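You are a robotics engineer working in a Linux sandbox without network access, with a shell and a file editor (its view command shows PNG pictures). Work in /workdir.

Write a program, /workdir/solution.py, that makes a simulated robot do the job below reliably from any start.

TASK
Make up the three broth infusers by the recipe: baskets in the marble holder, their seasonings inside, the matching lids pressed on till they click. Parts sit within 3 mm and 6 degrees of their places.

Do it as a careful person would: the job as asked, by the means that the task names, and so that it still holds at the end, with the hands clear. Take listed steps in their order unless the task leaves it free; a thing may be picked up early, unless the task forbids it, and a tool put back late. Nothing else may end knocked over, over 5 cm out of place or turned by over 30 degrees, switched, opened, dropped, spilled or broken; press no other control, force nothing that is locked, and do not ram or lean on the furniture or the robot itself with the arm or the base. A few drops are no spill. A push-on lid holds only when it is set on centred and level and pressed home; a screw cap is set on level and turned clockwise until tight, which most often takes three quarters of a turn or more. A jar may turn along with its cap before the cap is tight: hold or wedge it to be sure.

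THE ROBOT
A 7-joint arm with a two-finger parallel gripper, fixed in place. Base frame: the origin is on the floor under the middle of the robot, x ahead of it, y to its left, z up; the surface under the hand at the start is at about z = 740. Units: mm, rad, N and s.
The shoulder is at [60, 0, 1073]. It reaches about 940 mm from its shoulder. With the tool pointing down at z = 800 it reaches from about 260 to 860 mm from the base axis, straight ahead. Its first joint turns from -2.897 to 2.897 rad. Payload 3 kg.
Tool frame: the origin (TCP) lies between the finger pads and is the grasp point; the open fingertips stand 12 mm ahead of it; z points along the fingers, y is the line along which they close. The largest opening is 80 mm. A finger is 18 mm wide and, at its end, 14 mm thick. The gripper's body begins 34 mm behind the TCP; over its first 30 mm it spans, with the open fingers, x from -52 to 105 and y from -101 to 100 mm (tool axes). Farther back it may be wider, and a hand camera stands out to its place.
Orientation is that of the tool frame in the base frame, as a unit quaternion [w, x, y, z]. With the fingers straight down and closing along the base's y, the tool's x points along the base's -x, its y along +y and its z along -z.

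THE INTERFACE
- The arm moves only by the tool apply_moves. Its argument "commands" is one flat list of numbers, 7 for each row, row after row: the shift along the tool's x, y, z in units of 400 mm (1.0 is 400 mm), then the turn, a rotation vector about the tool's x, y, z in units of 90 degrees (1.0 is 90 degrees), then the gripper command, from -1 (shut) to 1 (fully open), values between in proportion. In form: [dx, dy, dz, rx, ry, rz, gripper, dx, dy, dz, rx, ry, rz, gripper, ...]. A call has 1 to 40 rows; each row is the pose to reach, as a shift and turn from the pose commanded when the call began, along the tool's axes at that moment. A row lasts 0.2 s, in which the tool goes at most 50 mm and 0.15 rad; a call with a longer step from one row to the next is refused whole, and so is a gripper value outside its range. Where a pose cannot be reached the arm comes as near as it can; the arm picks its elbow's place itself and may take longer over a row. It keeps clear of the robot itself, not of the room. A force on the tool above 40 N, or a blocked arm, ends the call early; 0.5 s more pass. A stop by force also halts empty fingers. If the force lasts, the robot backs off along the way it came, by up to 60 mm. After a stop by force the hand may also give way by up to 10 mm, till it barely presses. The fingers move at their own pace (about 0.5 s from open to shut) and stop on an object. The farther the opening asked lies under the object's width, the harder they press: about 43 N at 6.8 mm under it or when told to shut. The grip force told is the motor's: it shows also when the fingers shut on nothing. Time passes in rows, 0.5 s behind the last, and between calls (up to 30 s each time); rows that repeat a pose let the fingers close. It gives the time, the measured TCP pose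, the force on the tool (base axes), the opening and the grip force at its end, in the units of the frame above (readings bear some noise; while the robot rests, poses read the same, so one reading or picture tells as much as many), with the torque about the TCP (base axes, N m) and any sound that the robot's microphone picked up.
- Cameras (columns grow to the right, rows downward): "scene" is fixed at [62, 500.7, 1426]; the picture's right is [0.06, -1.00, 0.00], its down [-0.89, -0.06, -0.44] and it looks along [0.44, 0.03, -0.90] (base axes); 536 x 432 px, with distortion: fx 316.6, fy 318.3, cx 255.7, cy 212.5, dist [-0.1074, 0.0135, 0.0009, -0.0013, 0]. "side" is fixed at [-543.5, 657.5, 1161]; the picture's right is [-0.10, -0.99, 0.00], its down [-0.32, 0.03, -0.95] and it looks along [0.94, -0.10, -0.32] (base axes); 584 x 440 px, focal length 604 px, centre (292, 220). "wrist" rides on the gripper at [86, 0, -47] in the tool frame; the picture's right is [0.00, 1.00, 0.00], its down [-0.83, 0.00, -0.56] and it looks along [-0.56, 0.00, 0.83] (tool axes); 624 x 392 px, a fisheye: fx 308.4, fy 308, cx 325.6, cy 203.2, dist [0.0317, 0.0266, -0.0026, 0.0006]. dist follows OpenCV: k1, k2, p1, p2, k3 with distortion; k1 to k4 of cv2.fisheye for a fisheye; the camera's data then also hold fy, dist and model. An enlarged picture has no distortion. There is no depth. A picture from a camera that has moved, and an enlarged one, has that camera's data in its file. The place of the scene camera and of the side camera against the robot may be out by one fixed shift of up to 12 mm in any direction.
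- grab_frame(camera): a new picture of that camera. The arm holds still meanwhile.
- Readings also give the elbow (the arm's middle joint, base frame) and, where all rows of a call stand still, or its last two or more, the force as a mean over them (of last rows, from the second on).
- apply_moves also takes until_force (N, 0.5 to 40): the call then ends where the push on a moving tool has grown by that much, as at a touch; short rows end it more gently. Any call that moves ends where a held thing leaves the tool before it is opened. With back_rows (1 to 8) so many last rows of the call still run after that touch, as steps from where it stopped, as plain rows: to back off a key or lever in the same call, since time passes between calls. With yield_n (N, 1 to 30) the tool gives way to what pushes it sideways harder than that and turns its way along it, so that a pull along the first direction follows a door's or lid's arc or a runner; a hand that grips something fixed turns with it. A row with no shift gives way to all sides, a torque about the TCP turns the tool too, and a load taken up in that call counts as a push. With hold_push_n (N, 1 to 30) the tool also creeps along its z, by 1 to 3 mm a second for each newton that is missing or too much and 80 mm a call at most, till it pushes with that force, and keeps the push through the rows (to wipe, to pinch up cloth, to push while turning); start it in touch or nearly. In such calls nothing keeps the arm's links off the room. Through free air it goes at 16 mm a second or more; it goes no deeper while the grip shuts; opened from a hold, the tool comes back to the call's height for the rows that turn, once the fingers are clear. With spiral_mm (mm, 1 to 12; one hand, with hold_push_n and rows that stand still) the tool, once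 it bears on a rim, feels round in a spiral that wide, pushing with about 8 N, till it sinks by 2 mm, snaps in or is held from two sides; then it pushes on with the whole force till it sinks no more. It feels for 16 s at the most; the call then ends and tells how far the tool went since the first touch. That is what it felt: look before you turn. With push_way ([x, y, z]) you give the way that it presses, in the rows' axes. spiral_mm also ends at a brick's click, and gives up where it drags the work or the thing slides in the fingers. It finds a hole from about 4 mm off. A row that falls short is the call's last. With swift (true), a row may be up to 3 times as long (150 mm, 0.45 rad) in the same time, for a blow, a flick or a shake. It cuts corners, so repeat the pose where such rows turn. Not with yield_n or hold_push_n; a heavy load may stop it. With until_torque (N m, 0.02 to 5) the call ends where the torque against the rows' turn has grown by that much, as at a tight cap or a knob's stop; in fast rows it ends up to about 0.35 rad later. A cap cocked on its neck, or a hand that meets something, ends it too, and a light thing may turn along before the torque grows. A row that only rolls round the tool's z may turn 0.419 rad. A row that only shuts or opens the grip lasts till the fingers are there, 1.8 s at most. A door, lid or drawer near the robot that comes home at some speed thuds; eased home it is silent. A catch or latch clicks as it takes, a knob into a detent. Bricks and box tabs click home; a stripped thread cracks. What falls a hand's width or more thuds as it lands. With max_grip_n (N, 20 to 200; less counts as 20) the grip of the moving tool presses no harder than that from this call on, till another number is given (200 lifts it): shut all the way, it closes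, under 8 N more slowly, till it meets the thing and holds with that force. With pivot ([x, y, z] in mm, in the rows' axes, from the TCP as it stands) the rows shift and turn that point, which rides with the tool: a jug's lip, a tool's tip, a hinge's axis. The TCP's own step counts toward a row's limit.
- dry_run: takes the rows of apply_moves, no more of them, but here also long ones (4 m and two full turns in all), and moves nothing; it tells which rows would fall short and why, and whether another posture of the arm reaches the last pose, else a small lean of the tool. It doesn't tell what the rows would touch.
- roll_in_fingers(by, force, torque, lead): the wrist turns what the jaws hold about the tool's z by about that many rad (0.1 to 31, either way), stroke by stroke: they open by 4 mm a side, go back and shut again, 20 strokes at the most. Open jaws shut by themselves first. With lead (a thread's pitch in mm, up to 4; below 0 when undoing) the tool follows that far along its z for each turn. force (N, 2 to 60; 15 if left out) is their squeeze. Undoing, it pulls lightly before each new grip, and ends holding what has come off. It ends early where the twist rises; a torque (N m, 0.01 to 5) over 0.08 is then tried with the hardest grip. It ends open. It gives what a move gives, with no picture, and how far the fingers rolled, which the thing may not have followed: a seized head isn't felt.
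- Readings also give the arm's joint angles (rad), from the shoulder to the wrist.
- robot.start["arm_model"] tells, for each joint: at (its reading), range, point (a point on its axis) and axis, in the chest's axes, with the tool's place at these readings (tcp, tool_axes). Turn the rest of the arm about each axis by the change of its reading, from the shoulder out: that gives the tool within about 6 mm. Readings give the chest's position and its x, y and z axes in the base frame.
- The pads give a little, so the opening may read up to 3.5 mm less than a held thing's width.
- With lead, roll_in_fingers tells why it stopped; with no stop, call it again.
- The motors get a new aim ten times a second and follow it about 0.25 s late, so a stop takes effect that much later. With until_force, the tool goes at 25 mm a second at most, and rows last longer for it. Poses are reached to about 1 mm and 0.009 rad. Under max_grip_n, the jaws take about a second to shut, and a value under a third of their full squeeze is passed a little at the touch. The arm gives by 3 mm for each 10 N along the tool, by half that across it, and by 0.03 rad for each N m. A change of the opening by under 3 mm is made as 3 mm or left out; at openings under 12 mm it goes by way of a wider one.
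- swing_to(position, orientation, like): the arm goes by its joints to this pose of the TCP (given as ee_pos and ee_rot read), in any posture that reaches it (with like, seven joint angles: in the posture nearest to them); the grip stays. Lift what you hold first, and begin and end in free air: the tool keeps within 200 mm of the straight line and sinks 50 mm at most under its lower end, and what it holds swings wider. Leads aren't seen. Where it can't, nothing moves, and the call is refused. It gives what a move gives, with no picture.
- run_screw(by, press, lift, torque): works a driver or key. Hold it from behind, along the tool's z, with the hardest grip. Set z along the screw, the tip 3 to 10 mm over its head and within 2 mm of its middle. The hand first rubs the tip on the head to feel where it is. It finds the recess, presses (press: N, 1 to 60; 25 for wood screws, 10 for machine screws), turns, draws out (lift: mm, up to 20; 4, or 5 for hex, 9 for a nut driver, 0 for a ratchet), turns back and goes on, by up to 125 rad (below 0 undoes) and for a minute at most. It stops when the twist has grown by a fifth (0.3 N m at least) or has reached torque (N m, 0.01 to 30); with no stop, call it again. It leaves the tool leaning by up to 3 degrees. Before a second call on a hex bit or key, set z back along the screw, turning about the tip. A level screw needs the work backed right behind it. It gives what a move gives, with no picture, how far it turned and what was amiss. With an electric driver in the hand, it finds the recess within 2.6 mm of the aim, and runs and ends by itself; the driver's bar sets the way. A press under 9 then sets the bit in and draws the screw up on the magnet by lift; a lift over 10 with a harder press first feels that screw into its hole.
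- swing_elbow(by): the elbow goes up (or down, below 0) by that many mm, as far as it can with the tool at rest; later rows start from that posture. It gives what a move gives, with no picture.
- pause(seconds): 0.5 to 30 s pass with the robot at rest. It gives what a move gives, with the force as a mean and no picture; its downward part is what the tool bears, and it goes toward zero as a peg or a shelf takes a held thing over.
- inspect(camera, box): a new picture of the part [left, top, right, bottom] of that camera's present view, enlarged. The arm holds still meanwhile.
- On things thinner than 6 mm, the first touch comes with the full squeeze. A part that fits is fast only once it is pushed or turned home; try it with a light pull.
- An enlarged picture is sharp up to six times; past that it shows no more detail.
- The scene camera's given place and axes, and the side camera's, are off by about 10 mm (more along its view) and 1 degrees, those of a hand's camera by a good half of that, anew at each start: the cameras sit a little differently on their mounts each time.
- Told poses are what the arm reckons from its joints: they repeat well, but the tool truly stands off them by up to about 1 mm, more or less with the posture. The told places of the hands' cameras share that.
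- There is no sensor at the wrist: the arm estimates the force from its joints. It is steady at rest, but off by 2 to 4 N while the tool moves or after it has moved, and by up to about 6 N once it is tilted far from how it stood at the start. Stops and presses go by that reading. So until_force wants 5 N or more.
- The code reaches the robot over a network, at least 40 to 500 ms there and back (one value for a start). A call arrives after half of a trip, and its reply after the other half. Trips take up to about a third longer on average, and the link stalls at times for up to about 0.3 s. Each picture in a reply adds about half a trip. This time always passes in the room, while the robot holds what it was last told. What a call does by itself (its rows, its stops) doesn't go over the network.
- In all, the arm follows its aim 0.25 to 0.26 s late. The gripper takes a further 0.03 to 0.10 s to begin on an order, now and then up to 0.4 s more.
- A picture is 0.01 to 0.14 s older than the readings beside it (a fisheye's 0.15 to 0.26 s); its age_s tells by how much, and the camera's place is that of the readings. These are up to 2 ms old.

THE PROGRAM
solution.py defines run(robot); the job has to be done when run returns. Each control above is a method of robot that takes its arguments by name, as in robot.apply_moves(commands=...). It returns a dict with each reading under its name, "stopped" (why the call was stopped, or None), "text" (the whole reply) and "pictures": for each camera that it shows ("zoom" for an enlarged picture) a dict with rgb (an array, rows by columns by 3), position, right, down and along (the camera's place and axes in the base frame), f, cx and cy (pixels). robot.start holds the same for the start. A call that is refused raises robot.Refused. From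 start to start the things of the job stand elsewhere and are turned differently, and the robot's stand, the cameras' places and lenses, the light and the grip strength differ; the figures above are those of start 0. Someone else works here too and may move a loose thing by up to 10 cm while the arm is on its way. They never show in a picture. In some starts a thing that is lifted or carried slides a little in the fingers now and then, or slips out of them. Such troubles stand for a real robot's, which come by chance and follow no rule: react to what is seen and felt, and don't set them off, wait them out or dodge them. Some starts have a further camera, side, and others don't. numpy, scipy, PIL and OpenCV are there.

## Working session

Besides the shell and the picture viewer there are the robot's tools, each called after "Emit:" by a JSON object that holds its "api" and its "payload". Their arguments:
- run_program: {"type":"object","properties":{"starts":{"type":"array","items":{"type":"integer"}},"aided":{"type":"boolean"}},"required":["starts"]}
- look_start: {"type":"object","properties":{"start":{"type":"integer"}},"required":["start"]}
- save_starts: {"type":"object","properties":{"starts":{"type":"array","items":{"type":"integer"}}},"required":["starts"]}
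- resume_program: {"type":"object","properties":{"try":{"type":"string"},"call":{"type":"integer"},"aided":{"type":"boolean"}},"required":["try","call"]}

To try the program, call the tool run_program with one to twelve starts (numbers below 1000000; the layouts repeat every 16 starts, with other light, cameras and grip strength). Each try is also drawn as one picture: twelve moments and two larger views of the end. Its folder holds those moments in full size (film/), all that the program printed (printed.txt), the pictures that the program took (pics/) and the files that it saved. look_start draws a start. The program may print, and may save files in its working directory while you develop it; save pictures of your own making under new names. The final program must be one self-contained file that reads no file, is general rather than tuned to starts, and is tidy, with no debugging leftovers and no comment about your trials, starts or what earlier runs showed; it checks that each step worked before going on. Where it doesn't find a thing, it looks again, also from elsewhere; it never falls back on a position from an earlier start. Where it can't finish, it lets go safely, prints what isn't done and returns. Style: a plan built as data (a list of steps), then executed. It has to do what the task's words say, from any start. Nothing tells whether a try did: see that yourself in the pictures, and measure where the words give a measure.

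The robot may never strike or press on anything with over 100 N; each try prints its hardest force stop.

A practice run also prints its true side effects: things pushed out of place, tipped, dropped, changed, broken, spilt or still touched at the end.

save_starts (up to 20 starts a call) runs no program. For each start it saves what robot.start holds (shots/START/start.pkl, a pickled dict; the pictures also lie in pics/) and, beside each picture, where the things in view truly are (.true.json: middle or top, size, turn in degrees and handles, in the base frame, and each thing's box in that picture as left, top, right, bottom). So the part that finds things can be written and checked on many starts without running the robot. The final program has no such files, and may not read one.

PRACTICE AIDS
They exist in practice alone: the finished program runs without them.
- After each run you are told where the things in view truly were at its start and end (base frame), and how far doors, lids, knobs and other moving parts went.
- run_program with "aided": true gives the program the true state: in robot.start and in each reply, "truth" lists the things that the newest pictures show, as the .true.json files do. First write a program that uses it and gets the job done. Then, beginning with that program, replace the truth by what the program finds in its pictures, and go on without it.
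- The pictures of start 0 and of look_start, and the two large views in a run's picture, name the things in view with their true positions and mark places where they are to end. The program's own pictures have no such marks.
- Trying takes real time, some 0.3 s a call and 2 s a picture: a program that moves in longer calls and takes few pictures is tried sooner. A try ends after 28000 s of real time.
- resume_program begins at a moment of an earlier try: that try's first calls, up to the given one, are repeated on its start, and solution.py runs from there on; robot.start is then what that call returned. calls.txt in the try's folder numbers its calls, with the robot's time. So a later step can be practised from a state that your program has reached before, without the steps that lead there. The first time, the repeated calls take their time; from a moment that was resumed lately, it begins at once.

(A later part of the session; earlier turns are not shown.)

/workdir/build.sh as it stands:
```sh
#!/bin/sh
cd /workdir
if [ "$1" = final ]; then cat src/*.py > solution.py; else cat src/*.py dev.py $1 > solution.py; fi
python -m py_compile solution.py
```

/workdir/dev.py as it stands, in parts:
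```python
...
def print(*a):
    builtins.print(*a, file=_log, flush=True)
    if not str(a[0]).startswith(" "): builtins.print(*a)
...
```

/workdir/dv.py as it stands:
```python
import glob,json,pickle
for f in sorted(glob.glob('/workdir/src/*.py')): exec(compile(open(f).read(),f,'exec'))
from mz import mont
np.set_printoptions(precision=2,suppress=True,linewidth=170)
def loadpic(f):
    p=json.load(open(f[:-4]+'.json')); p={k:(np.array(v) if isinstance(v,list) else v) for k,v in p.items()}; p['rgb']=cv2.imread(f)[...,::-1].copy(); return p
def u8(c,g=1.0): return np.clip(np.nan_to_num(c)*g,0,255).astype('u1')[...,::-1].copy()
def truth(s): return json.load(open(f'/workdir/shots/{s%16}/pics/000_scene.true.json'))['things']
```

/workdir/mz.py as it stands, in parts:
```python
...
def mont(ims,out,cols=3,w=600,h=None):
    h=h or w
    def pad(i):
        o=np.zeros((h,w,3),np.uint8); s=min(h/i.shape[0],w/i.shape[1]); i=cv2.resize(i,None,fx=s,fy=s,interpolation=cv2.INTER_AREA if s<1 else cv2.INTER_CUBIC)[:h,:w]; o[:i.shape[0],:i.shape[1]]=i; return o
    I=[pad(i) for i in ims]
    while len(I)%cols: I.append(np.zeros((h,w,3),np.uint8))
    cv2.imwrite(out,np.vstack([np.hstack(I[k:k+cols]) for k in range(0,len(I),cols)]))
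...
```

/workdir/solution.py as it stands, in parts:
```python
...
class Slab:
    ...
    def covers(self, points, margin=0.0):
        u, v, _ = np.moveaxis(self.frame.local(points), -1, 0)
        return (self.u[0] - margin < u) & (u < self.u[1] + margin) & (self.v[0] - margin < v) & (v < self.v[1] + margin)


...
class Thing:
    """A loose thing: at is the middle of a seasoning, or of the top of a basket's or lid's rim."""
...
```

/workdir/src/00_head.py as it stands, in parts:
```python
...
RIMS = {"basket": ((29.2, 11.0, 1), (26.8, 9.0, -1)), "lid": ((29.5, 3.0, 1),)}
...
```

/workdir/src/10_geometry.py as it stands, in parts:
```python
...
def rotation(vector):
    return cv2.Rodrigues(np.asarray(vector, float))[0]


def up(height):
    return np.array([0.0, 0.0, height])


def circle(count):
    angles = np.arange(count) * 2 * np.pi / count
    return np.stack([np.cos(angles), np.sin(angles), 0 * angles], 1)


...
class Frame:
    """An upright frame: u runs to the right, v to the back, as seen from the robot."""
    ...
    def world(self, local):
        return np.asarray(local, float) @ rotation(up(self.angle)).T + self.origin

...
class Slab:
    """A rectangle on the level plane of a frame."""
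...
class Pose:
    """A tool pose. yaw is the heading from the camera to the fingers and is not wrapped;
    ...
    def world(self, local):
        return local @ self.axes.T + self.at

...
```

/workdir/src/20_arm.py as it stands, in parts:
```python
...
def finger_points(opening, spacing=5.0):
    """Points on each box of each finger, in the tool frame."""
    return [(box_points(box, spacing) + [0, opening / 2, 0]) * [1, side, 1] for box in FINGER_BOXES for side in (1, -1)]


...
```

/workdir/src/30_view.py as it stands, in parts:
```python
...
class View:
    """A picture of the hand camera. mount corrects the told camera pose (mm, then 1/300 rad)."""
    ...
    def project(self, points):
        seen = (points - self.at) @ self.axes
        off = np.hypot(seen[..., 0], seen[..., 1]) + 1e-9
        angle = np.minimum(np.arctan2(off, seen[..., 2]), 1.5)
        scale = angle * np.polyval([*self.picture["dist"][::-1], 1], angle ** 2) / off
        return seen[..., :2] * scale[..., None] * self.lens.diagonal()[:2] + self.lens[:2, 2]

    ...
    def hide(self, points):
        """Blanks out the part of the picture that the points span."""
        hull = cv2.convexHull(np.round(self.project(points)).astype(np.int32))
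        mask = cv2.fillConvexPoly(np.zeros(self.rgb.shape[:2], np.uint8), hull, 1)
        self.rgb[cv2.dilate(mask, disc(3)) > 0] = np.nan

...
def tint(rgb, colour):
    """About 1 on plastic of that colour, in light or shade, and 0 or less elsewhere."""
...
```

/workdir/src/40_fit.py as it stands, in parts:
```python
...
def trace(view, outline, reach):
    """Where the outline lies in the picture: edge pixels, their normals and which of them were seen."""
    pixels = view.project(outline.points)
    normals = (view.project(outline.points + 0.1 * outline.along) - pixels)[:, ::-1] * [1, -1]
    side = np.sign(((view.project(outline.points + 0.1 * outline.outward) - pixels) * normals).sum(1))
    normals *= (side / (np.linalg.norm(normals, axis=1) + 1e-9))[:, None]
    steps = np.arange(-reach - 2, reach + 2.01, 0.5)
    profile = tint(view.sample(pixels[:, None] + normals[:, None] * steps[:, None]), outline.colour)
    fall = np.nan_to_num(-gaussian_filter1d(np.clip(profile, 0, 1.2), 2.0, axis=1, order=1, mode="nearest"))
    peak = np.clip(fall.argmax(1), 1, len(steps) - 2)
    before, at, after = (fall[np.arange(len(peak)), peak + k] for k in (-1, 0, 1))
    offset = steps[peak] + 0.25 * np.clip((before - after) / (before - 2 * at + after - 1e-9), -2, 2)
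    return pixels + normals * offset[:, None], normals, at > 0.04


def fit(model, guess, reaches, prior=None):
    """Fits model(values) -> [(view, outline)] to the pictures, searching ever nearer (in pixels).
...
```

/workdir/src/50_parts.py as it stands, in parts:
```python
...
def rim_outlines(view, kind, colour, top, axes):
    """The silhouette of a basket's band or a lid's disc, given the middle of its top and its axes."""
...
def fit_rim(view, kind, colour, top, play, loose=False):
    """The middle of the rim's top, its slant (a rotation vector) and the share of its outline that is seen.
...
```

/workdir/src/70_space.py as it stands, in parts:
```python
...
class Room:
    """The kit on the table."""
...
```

Emit:
{"api": "run_program", "payload": {"starts": [0]}}

```text
start 0: the program crashed; ended at 38 s after 20 calls; force stops 0; side effects: none; picture: runs/008_start0/film.png
truly, at the start (base frame, mm): yellow infuser basket middle [595.0, 444.0, 767.0], turned -42.0 degrees; bouillon cube middle [227.0, 835.0, 759.0], turned -78.0 degrees; ginger chunk middle [205.0, 753.0, 760.0], turned -65.0 degrees; lime chunk middle [184.0, 671.0, 761.0], turned -52.0 degrees; spring onion chunk middle [72.0, 744.0, 760.0], turned -39.0 degrees; red infuser basket middle [674.0, 530.0, 767.0], turned -40.0 degrees; bouillon cube middle [257.0, 784.0, 759.0], turned -76.0 degrees; small peeled clove middle [123.0, 774.0, 760.0], turned -63.0 degrees; lemongrass chunk middle [132.0, 641.0, 759.0], turned -50.0 degrees; red cherry pepper middle [236.0, 701.0, 760.0], turned -37.0 degrees; green infuser basket middle [412.0, 410.0, 767.0], turned -74.0 degrees; bouillon cube middle [288.0, 732.0, 759.0], turned -74.0 degrees; carrot chunk middle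 [154.0, 723.0, 759.0], turned -61.0 degrees; mushroom cap middle [102.0, 692.0, 760.0], turned -48.0 degrees; small shallot middle [175.0, 805.0, 760.0], turned -85.0 degrees; yellow infuser lid middle [761.0, 466.0, 755.0], turned -21.0 degrees
truly, at the end (base frame, mm): yellow infuser basket middle [595.0, 444.0, 767.0], turned -42.0 degrees; bouillon cube middle [227.0, 835.0, 759.0], turned -78.0 degrees; ginger chunk middle [205.0, 753.0, 760.0], turned -65.0 degrees; lime chunk middle [184.0, 671.0, 761.0], turned -52.0 degrees; spring onion chunk middle [72.0, 744.0, 760.0], turned -39.0 degrees; red infuser basket middle [674.0, 530.0, 767.0], turned -40.0 degrees; bouillon cube middle [257.0, 784.0, 759.0], turned -76.0 degrees; small peeled clove middle [123.0, 774.0, 760.0], turned -63.0 degrees; lemongrass chunk middle [132.0, 641.0, 759.0], turned -50.0 degrees; red cherry pepper middle [236.0, 701.0, 760.0], turned -37.0 degrees; green infuser basket middle [412.0, 410.0, 767.0], turned -74.0 degrees; bouillon cube middle [288.0, 732.0, 759.0], turned -74.0 degrees; carrot chunk middle [154.0, 723.0, 759.0], turned -61.0 degrees; mushroom cap middle [102.0, 692.0, 760.0], turned -48.0 degrees; small shallot middle [175.0, 805.0, 760.0], turned -85.0 degrees; yellow infuser lid middle [761.0, 466.0, 755.0], turned -21.0 degrees
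Traceback (most recent call last):
  File "solution.py", line 1202, in run
    try: _run(robot)
         ~~~~^^^^^^^
  File "solution.py", line 1167, in run
    cook.survey()
    ~~~~~~~~~~~^^
  File "solution.py", line 911, in survey
    self.notice(view, lookout, 260)
    ~~~~~~~~~~~^^^^^^^^^^^^^^^^^^^^
  File "solution.py", line 952, in notice
    for thing, _ in sorted(self.sightings(view, middle, reach), key=lambda pair: pair[1]):
                    ~~~~~~^^^^^^^^^^^^^^^^^^^^^^^^^^^^^^^^^^^^^^^^^^^^^^^^^^^^^^^^^^^^^^^
  File "solution.py", line 947, in sightings
    yield Thing(kind, "", *found[:2]), found[2] + 1.0 * (not self.room.board.covers(found[0]))
                                                             ^^^^^^^^^^^^^^^^^^^^^^
AttributeError: 'NoneType' object has no attribute 'covers'
```

```bash
cd /workdir && python - <<'E'
import re
p='src/80_cook.py'; s=open(p).read()
s=s.replace("""                    yield Thing(kind, "", *found[:2]), found[2] + 1.0 * (not self.room.board.covers(found[0]))""","""                    astray = not (self.room.board and self.room.board.covers(found[0]))
                    yield Thing(kind, "", *found[:2]), found[2] + 1.0 * astray""")
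open(p,'w').write(s)
E
./build.sh; python -m pyflakes solution.py 2>&1 | head
```

```text
python3.13: No module named pyflakes
```

Emit:
{"api": "run_program", "payload": {"starts": [0]}}

```text
start 0: the program ran to its end; ended at 205 s after 125 calls; force stops 0; side effects: none; picture: runs/009_start0/film.png
truly, at the start (base frame, mm): yellow infuser basket middle [595.0, 444.0, 767.0], turned -42.0 degrees; bouillon cube middle [227.0, 835.0, 759.0], turned -78.0 degrees; ginger chunk middle [205.0, 753.0, 760.0], turned -65.0 degrees; lime chunk middle [184.0, 671.0, 761.0], turned -52.0 degrees; spring onion chunk middle [72.0, 744.0, 760.0], turned -39.0 degrees; red infuser basket middle [674.0, 530.0, 767.0], turned -40.0 degrees; bouillon cube middle [257.0, 784.0, 759.0], turned -76.0 degrees; small peeled clove middle [123.0, 774.0, 760.0], turned -63.0 degrees; lemongrass chunk middle [132.0, 641.0, 759.0], turned -50.0 degrees; red cherry pepper middle [236.0, 701.0, 760.0], turned -37.0 degrees; green infuser basket middle [412.0, 410.0, 767.0], turned -74.0 degrees; bouillon cube middle [288.0, 732.0, 759.0], turned -74.0 degrees; carrot chunk middle [154.0, 723.0, 759.0], turned -61.0 degrees; mushroom cap middle [102.0, 692.0, 760.0], turned -48.0 degrees; small shallot middle [175.0, 805.0, 760.0], turned -85.0 degrees; yellow infuser lid middle [761.0, 466.0, 755.0], turned -21.0 degrees
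truly, at the end (base frame, mm): yellow infuser basket middle [595.0, 444.0, 767.0], turned -42.0 degrees; bouillon cube middle [227.0, 835.0, 759.0], turned -78.0 degrees; ginger chunk middle [205.0, 753.0, 760.0], turned -65.0 degrees; lime chunk middle [184.0, 671.0, 761.0], turned -52.0 degrees; spring onion chunk middle [72.0, 744.0, 760.0], turned -39.0 degrees; red infuser basket middle [674.0, 530.0, 767.0], turned -40.0 degrees; bouillon cube middle [257.0, 784.0, 759.0], turned -76.0 degrees; small peeled clove middle [123.0, 774.0, 760.0], turned -63.0 degrees; lemongrass chunk middle [132.0, 641.0, 759.0], turned -50.0 degrees; red cherry pepper middle [236.0, 701.0, 760.0], turned -37.0 degrees; green infuser basket middle [433.0, 407.0, 767.0], turned -73.0 degrees; bouillon cube middle [288.0, 732.0, 759.0], turned -74.0 degrees; carrot chunk middle [154.0, 723.0, 759.0], turned -61.0 degrees; mushroom cap middle [102.0, 692.0, 760.0], turned -48.0 degrees; small shallot middle [175.0, 805.0, 760.0], turned -85.0 degrees; yellow infuser lid middle [761.0, 466.0, 755.0], turned -21.0 degrees
Could not seat the basket of the green infuser: the basket does not go into its well.
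Could not seat the basket of the green infuser: the basket does not go into its well.
Could not seat the basket of the green infuser: the basket does not go into its well.
Could not seat the basket of the green infuser: the basket does not go into its well.
Could not seat the basket of the green infuser: the basket does not go into its well.
Not done: seat the basket of the green infuser.
Not done: seat the basket of the red infuser.
Not done: seat the basket of the yellow infuser.
Not done: add the cube of the green infuser.
Not done: add the cube of the red infuser.
Not done: add the cube of the yellow infuser.
Not done: add the spring onion of the yellow infuser.
Not done: add the lime of the yellow infuser.
Not done: add the ginger of the yellow infuser.
Not done: add the chilli of the red infuser.
Not done: add the lemongrass of the red infuser.
Not done: add the garlic of the red infuser.
Not done: add the shallot of the green infuser.
Not done: add the mushroom of the green infuser.
Not done: add the carrot of the green infuser.
Not done: press the lid of the green infuser.
Not done: press the lid of the red infuser.
Not done: press the lid of the yellow infuser.
```

```bash
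cd /workdir && sed -n 17,75p runs/009_start0/log.txt | cut -c1-230; ls runs/009_start0 runs/009_start0/film
```

```text
  17 t36 10 {} j80 [ 482.7  270.3 1006. ] err [-0.1  0.2  0.1] y3.22 l0.35 o80.1 g0 [-0.  1. -2.] [ 0.2 -0.2  0.4  2.6  0.2  0.4 -3.4]
  18 look 8
  19 t39 8 {} j80 [ 616.8  404.4 1005.4] err [-0.1 -0.3 -0.5] y3.16 l0.35 o80.1 g0 [-1. -1. -0.] [ 0.2  0.4  0.4  1.9 -0.2  0.6 -3. ]
  20 look 9
  21 t43 16 {} j80 [ 128.3  707.6 1005.4] err [-0.1 -0.2 -0.5] y2.31 l0.35 o80.1 g0 [-1.  0. -1.] [ 1.1  0.5  0.5  1.7 -0.6  0.9 -1.9]
  22 look 10
  23 t47 10 {} j80 [ 263.   432.4 1006.1] err [-0.3  0.1  0.2] y2.65 l0.35 o80.1 g0 [3. 0. 1.] [ 0.8 -0.2  0.4  2.6 -0.2  0.5 -2.5]
  24 look 11
  25 t52 19 {} j80 [321.5 262.3 994.6] err [-0.1  0.2  0. ] y1.43 l0.55 o80.1 g0 [ 1. -2.  2.] [ 0.4 -0.4  0.6  2.6 -0.4  1.  -1.1]
  26 look 12
  27 t56 11 {} j80 [667.9 283.8 994.6] err [-0.1 -0.2  0. ] y1.78 l0.55 o80.1 g0 [-1. -2.  3.] [ 0.2  0.5  0.4  1.7 -0.8  1.1 -1.2]
  28 look 13
  29 t61 19 {} j80 [ 23.3 600.5 994.6] err [-0.6 -0.4  0. ] y0.58 l0.55 o80.1 g0 [-2. -2.  1.] [ 1.2  0.7  0.8  1.4 -0.6  1.8 -0.2]
  30 look 14
  31 t67 20 {} j80 [-14.7 802.1 994.7] err [-0.2  0.1  0.1] y2.12 l0.55 o80.1 g0 [ 1.  1. -1.] [ 1.3  1.   0.8  1.1 -1.2  1.2 -1.6]
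  32 look 15
  == seat the basket of the green infuser cpu 19
  33 t72 17 {} j75 [411.6 410.3 837.2] err [-0.2  0.  -0.3] y2.93 l0.00 o75.0 g0 [ 1. -3. -0.] [-0.1  0.7  1.   2.2 -0.9  0.7 -2.4]
  34 look 16
  35 t73 2 {} j75 [411.4 411.4 817.2] err [-0.3  0.  -0.3] y2.93 l0.00 o75.0 g0 [ 2. -0.  1.] [-0.1  0.7  0.9  2.2 -0.9  0.7 -2.3]
  36 t75 7 {'until_force': 8.0} j75 [411.4 411.2 792.4] err [-0.3 -0.2 -0.1] y2.93 l0.00 o75.0 g0 [ 3. -2.  2.] [-0.1  0.8  0.9  2.2 -1.   0.7 -2.3]
  37 t77 1 {'max_grip_n': 40.0} j0 [411.4 411.2 792.5] err [-0.3 -0.2  0. ] y2.93 l0.00 o57.3 g43 [ 2. -2.  2.] [-0.1  0.8  0.9  2.2 -1.   0.7 -2.3]
  38 t78 4 {} j0 [411.5 411.  837.5] err [-0.2 -0.4  0. ] y2.93 l0.00 o57.3 g43 [ 1. -1. -0.] [-0.1  0.7  1.   2.2 -0.9  0.7 -2.4]
  39 t81 9 {} j0 [499.6 526.  837.8] err [-0.2 -0.4 -0.7] y2.92 l0.00 o57.3 g44 [ 2. -1. -1.] [ 0.2  1.   0.9  1.6 -0.8  1.  -2.5]
  40 look 17
   held [-1.   0.  -2.1] [-4.4  1.1  0. ] 0.48
  41 t82 4 {} j0 [499.7 526.2 829.9] err [-1.2 -0.2  0.2] y2.92 l0.08 o57.3 g43 [-0. -2. -2.] [ 0.2  1.   0.9  1.7 -0.9  0.9 -2.5]
  42 t84 8 {'until_force': 10.0} j0 [500.8 526.6 819.3] err [-0.1  0.2 19.6] y2.92 l0.08 o57.3 g44 [-0.  0.  1.] [ 0.2  1.   0.8  1.6 -0.9  0.9 -2.5] stopped in row 5: the force on the tool changed by as much as was asked; the com
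   seat dz [-0.1  0.2 15.6]
Could not seat the basket of the green infuser: the basket does not go into its well.
  43 t85 2 {} j0 [500.8 526.2 839.1] err [ 0.  -0.4 -0.2] y2.92 l0.08 o57.3 g43 [ 1. -0. -1.] [ 0.1  0.9  0.9  1.7 -0.9  0.9 -2.5]
  44 t87 9 {} j0 [411.6 411.8 838.4] err [-1.1  0.4 -1.3] y2.93 l0.08 o57.3 g44 [ 2. -2.  0.] [-0.2  0.6  1.   2.2 -0.9  0.6 -2.3]
  45 t90 10 {'until_force': 6.0} j0 [412.3 412.  793.9] err [-0.4  0.6  1.2] y2.93 l0.08 o57.3 g43 [-1. -1.  4.] [-0.1  0.7  0.8  2.2 -1.   0.6 -2.3]
  46 t91 2 {} j70 [412.2 412.2 793.9] err [-0.5  0.8  1.2] y2.93 l0.08 o70.2 g0 [-1. -1.  0.] [-0.1  0.7  0.8  2.2 -1.   0.6 -2.3]
  47 t92 3 {} j70 [412.6 411.3 836.4] err [-0.1 -0.1 -1.3] y2.93 l0.08 o70.2 g0 [ 0.  1. -2.] [-0.1  0.6  1.   2.2 -0.9  0.6 -2.3]
  48 t95 10 {} j80 [435.7 518.2 879.3] err [-0.4  0.1 -0.6] y2.33 l0.35 o80.1 g0 [ 1. -3. -2.] [ 0.3  0.6  0.7  2.  -1.1  0.7 -1.5]
  49 look 18
   basket [95.8 -4.3 33.9] 0.07
  50 t98 7 {} j80 [348.1 403.6 964.7] err [-0.9  0.5 -1.2] y2.32 l0.35 o80.1 g0 [ 2. -2. -0.] [ 0.1 -0.1  0.9  2.5 -0.4  0.5 -1.9]
  51 look 19
  52 t100 7 {} j75 [412.4 414.8 836.6] err [-0.6 -0.2 -0.9] y2.41 l0.00 o75.0 g0 [-1. -1. -0.] [ 0.1  0.5  0.8  2.2 -0.7  0.6 -2. ]
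  53 look 20
  54 t102 2 {} j75 [413.5 415.2 816. ] err [-0.7 -0.1 -1.5] y2.41 l0.00 o75.0 g0 [ 2. -2.  1.] [ 0.1  0.6  0.7  2.2 -0.7  0.6 -1.9]
  55 t104 7 {'until_force': 8.0} j75 [414.1 415.2 792.1] err [-0.1 -0.1 -0.4] y2.41 l0.00 o75.0 g0 [ 0. -1.  1.] [ 0.1  0.6  0.7  2.2 -0.8  0.6 -1.9]
  56 t105 1 {'max_grip_n': 40.0} j0 [414.1 415.2 792.1] err [-0.1 -0.1 -0.4] y2.41 l0.00 o56.7 g43 [-0. -1.  1.] [ 0.1  0.6  0.7  2.2 -0.8  0.6 -1.9]
  57 t107 4 {} j0 [413.9 415.3 836.7] err [-0.3 -0.  -0.8] y2.41 l0.00 o56.7 g43 [ 2. -0.  1.] [ 0.1  0.5  0.8  2.2 -0.7  0.6 -2. ]
  58 t109 9 {} j0 [499.2 525.7 837.8] err [-0.6 -0.7 -0.7] y2.40 l0.00 o56.7 g44 [ 0. -1.  1.] [ 0.3  0.9  0.7  1.6 -0.7  0.9 -2. ]
  59 look 21
   held [-1.6  0.4 -1.9] [1.9 3.9 0. ] 0.47
  60 t110 4 {} j0 [501.7 526.  828.9] err [ 0.2  0.  -0.6] y2.40 l0.08 o56.7 g43 [ 1. -0. -0.] [ 0.4  0.9  0.6  1.6 -0.7  0.9 -2. ]
  61 t112 8 {'until_force': 10.0} j0 [500.3 526.9 817.4] err [-1.2  0.9 17.9] y2.40 l0.07 o56.7 g43 [-0.  2.  3.] [ 0.4  0.9  0.6  1.6 -0.7  0.9 -2. ] stopped in row 6: the force on the tool changed by as much as was asked; the co
   seat dz [-1.2  0.9 13.9]
Could not seat the basket of the green infuser: the basket does not go into its well.
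  62 t113 2 {} j0 [501.3 525.1 836.9] err [ 1.  -1.8 -0.5] y2.40 l0.07 o56.7 g43 [ 2.  0. -2.] [ 0.4  0.8  0.6  1.6 -0.7  0.9 -2. ]
  63 t116 9 {} j0 [417.  413.8 838.8] err [ 1.1 -1.1 -0.7] y2.41 l0.08 o56.7 g43 [ 2. -0. -2.] [ 0.1  0.5  0.7  2.2 -0.7  0.6 -1.9]
  64 t118 10 {'until_force': 6.0} j0 [417.8 414.1 793.7] err [ 1.9 -0.8  1.2] y2.41 l0.08 o56.4 g43 [ 2. -2. -0.] [ 0.2  0.6  0.6  2.2 -0.8  0.6 -1.8] stopped in row 10: the force on the tool changed by as much as was asked; the c
  65 t120 2 {} j70 [417.8 414.1 793.7] err [0. 0. 0.] y2.41 l0.08 o70.5 g0 [ 2. -2. -0.] [ 0.2  0.6  0.6  2.2 -0.8  0.6 -1.8]
  66 t121 3 {} j70 [417.  413.7 838.8] err [-0.8 -0.4  0.1] y2.41 l0.08 o70.5 g0 [1. 1. 2.] [ 0.1  0.5  0.7  2.2 -0.7  0.6 -1.9]
  67 t122 6 {} j80 [435.2 518.3 880.2] err [-0.9  0.1  0.3] y2.33 l0.35 o79.5 g0 [-0.  1.  0.] [ 0.4  0.5  0.6  2.  -1.   0.7 -1.6]
runs/009_start0:
calls.txt
film
film.png
log.pkl
log.txt
pics
printed.txt
solution.py

runs/009_start0/film:
00_0s.png
01_23s.png
02_36s.png
03_61s.png
04_72s.png
05_90s.png
06_100s.png
07_120s.png
08_136s.png
09_164s.png
10_183s.png
11_205s.png
```

View /workdir/runs/009_start0/film.png

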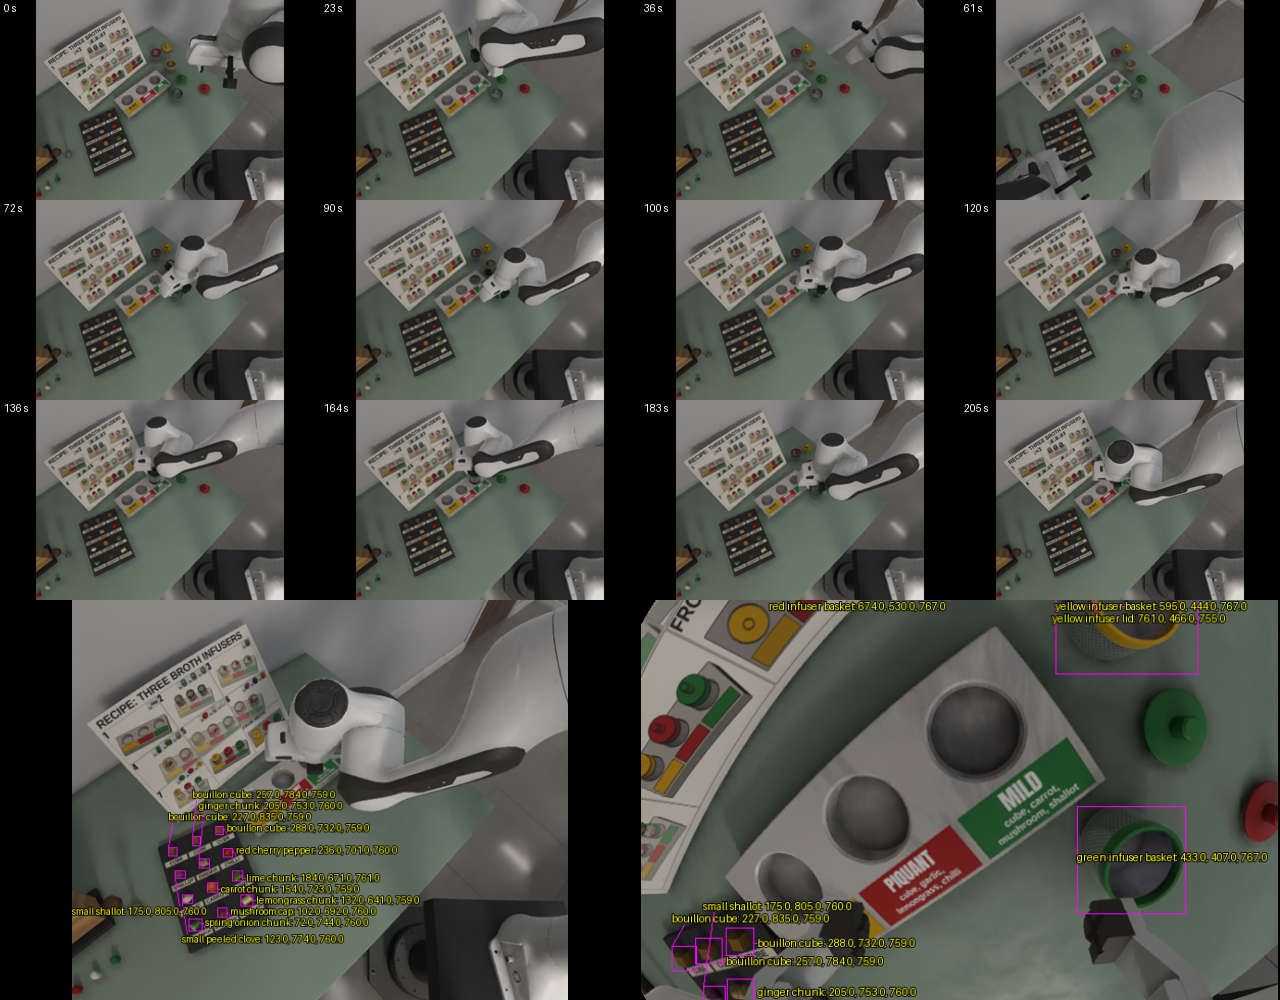

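```bash
cd /workdir && cat mz.py && cat >> dv.py <<'E'
def loadrun(d):
    L=pickle.load(open(f'/workdir/runs/{d}/log.pkl','rb'))
    for e in L['shots']: e['pic']['rgb']=cv2.imdecode(e['pic']['rgb'],1)
    return L
def shotview(L,k,hide=True):
    e=L['shots'][k]; v=View(e['pic'],e['mount']); pose=Pose(*e['pose'])
    if hide and e['mount'].any():
        for p in finger_points(e['opening'],10.0): v.hide(pose.world(p))
    return v,pose,e
def mkroom(L):
    S=lambda t: t and Slab(Frame(t[0],t[1]),t[2],t[3])
    r=Room(S(L['holder']).frame); r.card=S(L['card']); r.board=S(L['board']); r.clutter=L['clutter']; return r
def dots(im,px,col,z=2):
    for p in px: cv2.circle(im,(int(round((p[0]+.5)*z)),int(round((p[1]+.5)*z))),1,col,-1)
def big(v,z=2,g=1.3,raw=True): return cv2.resize(u8(v.picture['rgb'].astype('f4') if raw else v.rgb,g),None,fx=z,fy=z,interpolation=cv2.INTER_CUBIC)
E
cat > t20.py <<'E'
from dv import *
L=loadrun('009_start0')
ims=[]
for k in (17,21):
    v,pose,e=shotview(L,k)
    exp=pose.at+up(795-792.5)
    top,sl,sh=fit_rim(v,'basket','green',exp,6.0,loose=True); print(top-exp,np.degrees(sl),sh)
    t2,_,s2=fit_rim(v,'basket','green',exp,6.0); print(t2-exp,s2)
    im=big(v,raw=(k==17))
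    for o in rim_outlines(v,'basket','green',top,rotation(sl)): dots(im,v.project(o.points),(0,0,255))
    for o in rim_outlines(v,'basket','green',t2,np.eye(3)): dots(im,v.project(o.points),(255,255,0))
    ims.append(im[300:])
cv2.imwrite('v/a.png',np.vstack(ims))
E
python t20.py
```

```text
import sys,cv2,numpy as np
def mont(ims,out,cols=3,w=600,h=None):
    h=h or w
    def pad(i):
        o=np.zeros((h,w,3),np.uint8); s=min(h/i.shape[0],w/i.shape[1]); i=cv2.resize(i,None,fx=s,fy=s,interpolation=cv2.INTER_AREA if s<1 else cv2.INTER_CUBIC)[:h,:w]; o[:i.shape[0],:i.shape[1]]=i; return o
    I=[pad(i) for i in ims]
    while len(I)%cols: I.append(np.zeros((h,w,3),np.uint8))
    cv2.imwrite(out,np.vstack([np.hstack(I[k:k+cols]) for k in range(0,len(I),cols)]))
if __name__=='__main__':
    cols,w,h=map(int,sys.argv[1:4])
    mont([cv2.imread(f) for f in sys.argv[4:]],'v/a.png',cols,w,h)
[-1.    0.01 -2.14] [-4.35  1.14  0.  ] 0.48333333333333334
[ 0.73  1.26 -0.46] 0.31666666666666665
[-1.62  0.42 -1.92] [1.87 3.87 0.  ] 0.4666666666666667
[ 0.64  0.67 -0.26] 0.325
```

View /workdir/v/a.png

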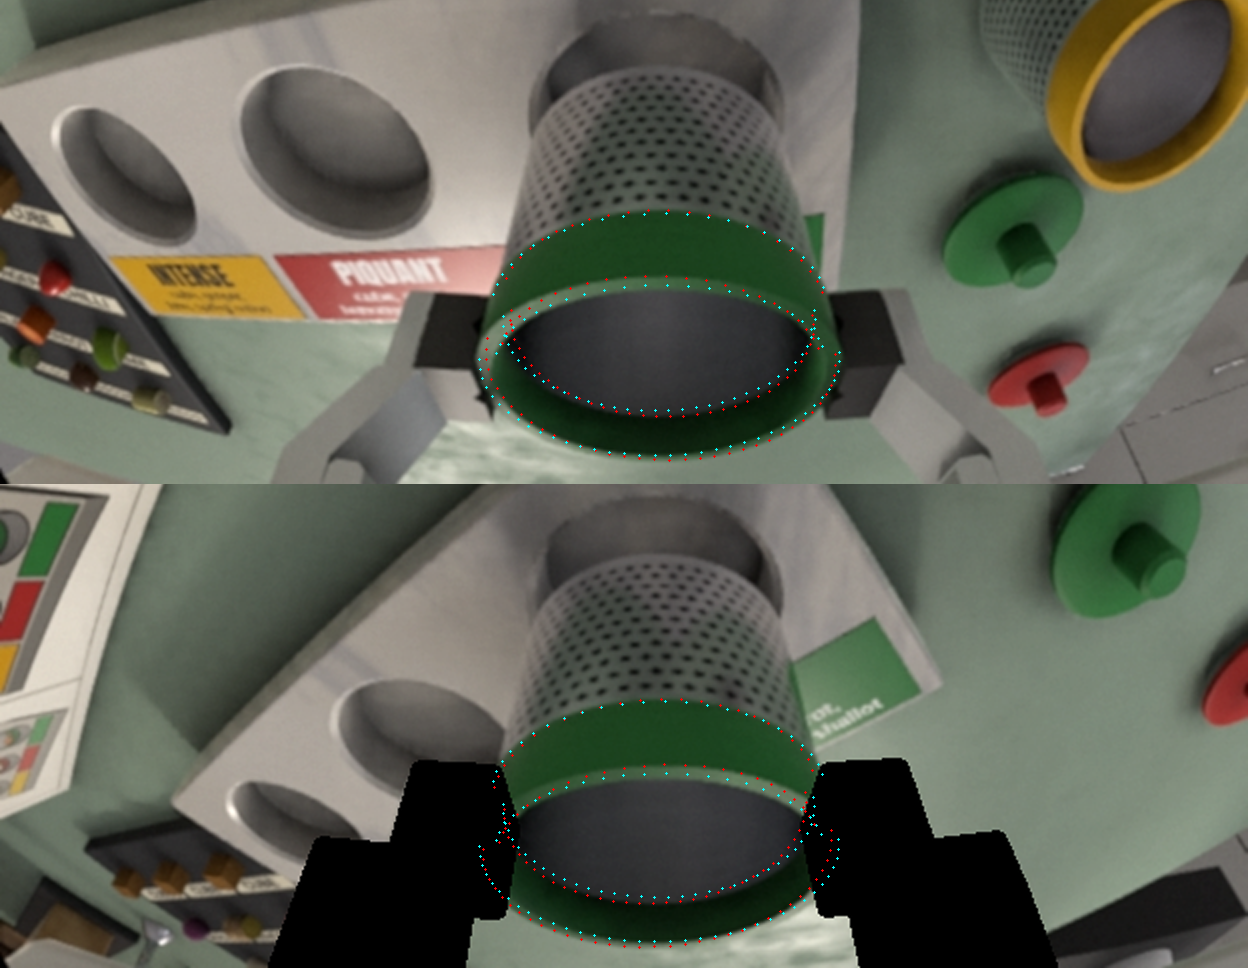

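```bash
cd /workdir && grep -n -B1 "held" runs/009_start0/log.txt | cut -c1-80 | head -20; cat > t21.py <<'E'
from dv import *
L=loadrun('009_start0')
v,pose,e=shotview(L,17,hide=False)
print(e['mount'])
im=v.rgb
for r in range(246,386,2): print(r,im[r,326:334].mean(0).round(), tint(im[r,326:334].mean(0),'green').round(2), end=' | ' if (r//2)%3 else '\n')
E
python t21.py
```

```text
41-  40 look 17
42:   held [-1.   0.  -2.1] [-4.4  1.1  0. ] 0.48
--
64-  59 look 21
65:   held [-1.6  0.4 -1.9] [1.9 3.9 0. ] 0.47
--
87-  78 look 25
88:   held [-0.4  0.8 -2.5] [1.6 4.1 0. ] 0.46
--
110-  97 look 29
111:   held [-2.   0.4 -2.5] [1.7 4.1 0. ] 0.48
--
133-  116 look 33
134:   held [-1.8  0.5 -2.3] [1.6 4.1 0. ] 0.45
[-1.87 -2.71 -7.88 -4.75  1.3   0.77]
246 [52. 56. 51.] -0.08
248 [35. 38. 33.] -0.07 | 250 [58. 62. 56.] -0.1 | 252 [65. 71. 64.] -0.08
254 [54. 66. 53.] 0.08 | 256 [24. 48. 25.] 0.69 | 258 [21. 48. 22.] 0.88
260 [19. 48. 21.] 0.94 | 262 [21. 50. 22.] 0.9 | 264 [21. 49. 22.] 0.91
266 [20. 49. 22.] 0.91 | 268 [20. 49. 22.] 0.92 | 270 [21. 50. 22.] 0.9
272 [21. 50. 22.] 0.9 | 274 [20. 50. 22.] 0.94 | 276 [21. 50. 23.] 0.93
278 [20. 50. 22.] 0.96 | 280 [21. 50. 22.] 0.92 | 282 [21. 50. 23.] 0.92
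284 [21. 50. 23.] 0.92 | 286 [21. 50. 23.] 0.89 | 288 [36. 63. 37.] 0.54
290 [53. 79. 52.] 0.36 | 292 [54. 79. 54.] 0.33 | 294 [54. 70. 55.] 0.14
296 [53. 56. 54.] -0.11 | 298 [54. 54. 55.] -0.19 | 300 [55. 54. 55.] -0.2
302 [54. 54. 55.] -0.19 | 304 [54. 53. 55.] -0.2 | 306 [54. 53. 55.] -0.19
308 [54. 53. 55.] -0.19 | 310 [54. 54. 55.] -0.19 | 312 [53. 52. 54.] -0.2
314 [52. 51. 53.] -0.18 | 316 [52. 51. 52.] -0.19 | 318 [51. 50. 52.] -0.19
320 [51. 51. 52.] -0.19 | 322 [50. 50. 51.] -0.19 | 324 [49. 48. 50.] -0.19
326 [47. 47. 48.] -0.19 | 328 [47. 46. 48.] -0.19 | 330 [47. 46. 48.] -0.19
332 [46. 46. 47.] -0.18 | 334 [46. 45. 46.] -0.2 | 336 [44. 44. 45.] -0.19
338 [44. 43. 44.] -0.19 | 340 [43. 43. 44.] -0.19 | 342 [42. 43. 43.] -0.17
344 [42. 41. 42.] -0.19 | 346 [40. 40. 41.] -0.18 | 348 [39. 39. 40.] -0.17
350 [38. 38. 39.] -0.17 | 352 [37. 37. 38.] -0.17 | 354 [36. 36. 36.] -0.16
356 [34. 35. 34.] -0.14 | 358 [17. 23. 18.] 0.18 | 360 [ 6. 17.  7.] 0.8
362 [ 6. 17.  7.] 0.79 | 364 [ 7. 19.  8.] 0.8 | 366 [ 9. 21.  9.] 0.75
368 [ 9. 23. 10.] 0.77 | 370 [10. 24. 10.] 0.73 | 372 [11. 25. 12.] 0.74
374 [12. 27. 13.] 0.72 | 376 [14. 30. 14.] 0.72 | 378 [48. 66. 47.] 0.25
380 [83. 98. 80.] 0.03 | 382 [102. 111.  98.] -0.07 | 384 [100. 108.  96.] -0.08
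```

```bash
cd /workdir && sed -i 's/np.clip(profile, 0, 1.2), 2.0/np.clip(profile, 0, 0.45), 2.0/; s/normals, at > 0.04/normals, at > 0.03/' src/40_fit.py && cat > t21.py <<'E'
from dv import *
import dv
L=loadrun('009_start0')
inh=(17,21,25,29,33); hov=(16,20,24,28,32)
V={k:shotview(L,k,hide=False) for k in inh+hov}
g={k:V[k][1].at+up(2.5) for k in inh}; g.update({k:np.r_[V[k][1].at[:2],795] for k in hov})
ks=list(V)
def model(x):
    dv.RIMS['basket']=((x[0],x[1],1),(x[2],x[3],-1))
    out=[]
    for i,k in enumerate(ks):
        out+=[(V[k][0],o) for o in rim_outlines(V[k][0],'basket','green',g[k]+[x[5+2*i],x[6+2*i],x[4]],np.eye(3))]
    return out
x,sh=fit(model,[29.2,11,26.8,9,0]+[0]*(2*len(ks)),(10,6,4,3))
print(x[:5],sh); print([ (k,(np.r_[x[5+2*i:7+2*i],0]@V[k][1].axes)[:2].round(1)) for i,k in enumerate(ks)])
model(x)
for k in ks:
    v,pose,e=V[k]
    top,sl,sh=fit_rim(v,'basket','green',g[k],6.0,loose=True); print(k,(top-g[k])@pose.axes,np.degrees(sl)@pose.axes,round(sh,2))
E
python t21.py
```

```text
[29.99 12.35 26.96  7.27 -2.46] 0.8683333333333333
[(17, array([-2.4, -0.2])), (21, array([-3.4, -0.3])), (25, array([-1.4, -0.6])), (29, array([-3.2, -0.3])), (33, array([-3. , -0.4])), (16, array([-1.3, -0.8])), (20, array([-0.2, -0.2])), (24, array([-0.1, -0.3])), (28, array([-1.1, -1.1])), (32, array([-0.1, -0.1]))]
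17 [-2.91 -0.38  2.83] [-0.94 -0.64 -0.  ] 0.81
21 [-3.69 -0.19  2.73] [ 0.7  -0.84  0.  ] 0.75
25 [-2.28 -0.49  3.17] [ 0.47 -0.7   0.  ] 0.78
29 [-3.83 -0.14  3.03] [ 0.64 -0.79 -0.  ] 0.76
33 [-3.63 -0.3   2.94] [ 0.5  -0.75  0.  ] 0.78
16 [-1.27 -0.8   2.52] [-0.37 -0.98  0.  ] 1.0
20 [-0.69 -0.18  3.25] [-0.13 -0.72  0.  ] 0.98
24 [-0.24 -0.33  2.68] [-0.14 -0.52 -0.  ] 0.99
28 [-1.62 -1.05  3.28] [-0.21 -0.85  0.  ] 0.99
32 [-0.46 -0.1   3.08] [-0.19 -0.75 -0.  ] 0.99
```

```bash
cd /workdir && python - <<'E'
from dv import *
for t in truth(0): 
    if 'infuser' in t['name'] or 'cube' in t['name']: print(t)
E
```

```text
{'name': 'yellow infuser basket', 'centre': [595.0, 444.0, 767.0], 'size': [58.0, 58.0, 55.0], 'yaw': -42.0, 'tilt': 0, 'foot_top_z': [740.0, 795.0], 'box': [278, 128, 302, 159]}
{'name': 'bouillon cube', 'centre': [227.0, 835.0, 759.0], 'size': [15.0, 15.0, 15.0], 'yaw': -78.0, 'tilt': 0, 'foot_top_z': [752.0, 767.0], 'box': [104, 267, 113, 276]}
{'name': 'red infuser basket', 'centre': [674.0, 530.0, 767.0], 'size': [58.0, 58.0, 55.0], 'yaw': -40.0, 'tilt': 0, 'foot_top_z': [740.0, 795.0], 'box': [249, 105, 270, 134]}
{'name': 'bouillon cube', 'centre': [257.0, 784.0, 759.0], 'size': [15.0, 15.0, 15.0], 'yaw': -76.0, 'tilt': 0, 'foot_top_z': [752.0, 767.0], 'box': [130, 255, 138, 265]}
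{'name': 'green infuser basket', 'centre': [412.0, 410.0, 767.0], 'size': [58.0, 58.0, 55.0], 'yaw': -74.0, 'tilt': 0, 'foot_top_z': [740.0, 795.0], 'box': [289, 191, 318, 222]}
{'name': 'bouillon cube', 'centre': [288.0, 732.0, 759.0], 'size': [15.0, 15.0, 15.0], 'yaw': -74.0, 'tilt': 0, 'foot_top_z': [752.0, 767.0], 'box': [155, 244, 163, 253]}
{'name': 'yellow infuser lid', 'centre': [761.0, 466.0, 755.0], 'size': [59.0, 59.0, 30.0], 'yaw': -21.0, 'tilt': 0, 'foot_top_z': [740.0, 770.0], 'box': [272, 95, 293, 112]}
```

```bash
cd /workdir && sed -i 's/x,sh=fit(model,\[29.2,11,26.8,9,0\]+\[0\]\*(2\*len(ks)),(10,6,4,3))/x,sh=fit(model,[29.2,11,26.8,9,0]+[0]*(2*len(ks)),(10,6,4,3),lambda t:t[4:5]*300)/' t21.py && cat >> t21.py <<'E'
ims=[]
for k in (17,16):
    v,pose,e=V[k]; top,sl,sh=fit_rim(v,'basket','green',g[k],6.0,loose=True)
    im=big(v,3,2.0)
    for o in rim_outlines(v,'basket','green',top,rotation(sl)):
        dots(im,v.project(o.points),(0,0,255),3); p,n,s=trace(v,o,4); dots(im,p[s],(255,255,0),3)
    c=(v.project(top)*3).astype(int); ims.append(im[max(0,c[1]-330):c[1]+200,c[0]-300:c[0]+300])
mont(ims,'v/a.png',2,640,560)
E
python t21.py
```

```text
[29.98 12.34 26.95  7.27 -2.43] 0.8691666666666666
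[(17, array([-2.3, -0.2])), (21, array([-3.4, -0.4])), (25, array([-1.4, -0.6])), (29, array([-3.1, -0.3])), (33, array([-3. , -0.4])), (16, array([-1.3, -0.8])), (20, array([-0.1, -0.2])), (24, array([-0.1, -0.3])), (28, array([-1.1, -1.1])), (32, array([-0.1, -0.1]))]
17 [-2.85 -0.39  2.8 ] [-0.95 -0.63 -0.  ] 0.81
21 [-3.65 -0.19  2.7 ] [ 0.7  -0.84  0.  ] 0.75
25 [-2.24 -0.49  3.15] [ 0.47 -0.7   0.  ] 0.78
29 [-3.79 -0.14  3.01] [ 0.64 -0.79 -0.  ] 0.76
33 [-3.6  -0.3   2.93] [ 0.5  -0.76  0.  ] 0.78
16 [-1.24 -0.8   2.49] [-0.37 -0.98  0.  ] 1.0
20 [-0.65 -0.18  3.22] [-0.12 -0.72  0.  ] 0.98
24 [-0.21 -0.33  2.65] [-0.13 -0.52 -0.  ] 0.99
28 [-1.59 -1.05  3.25] [-0.21 -0.86  0.  ] 0.99
32 [-0.43 -0.1   3.05] [-0.19 -0.75 -0.  ] 0.99
```

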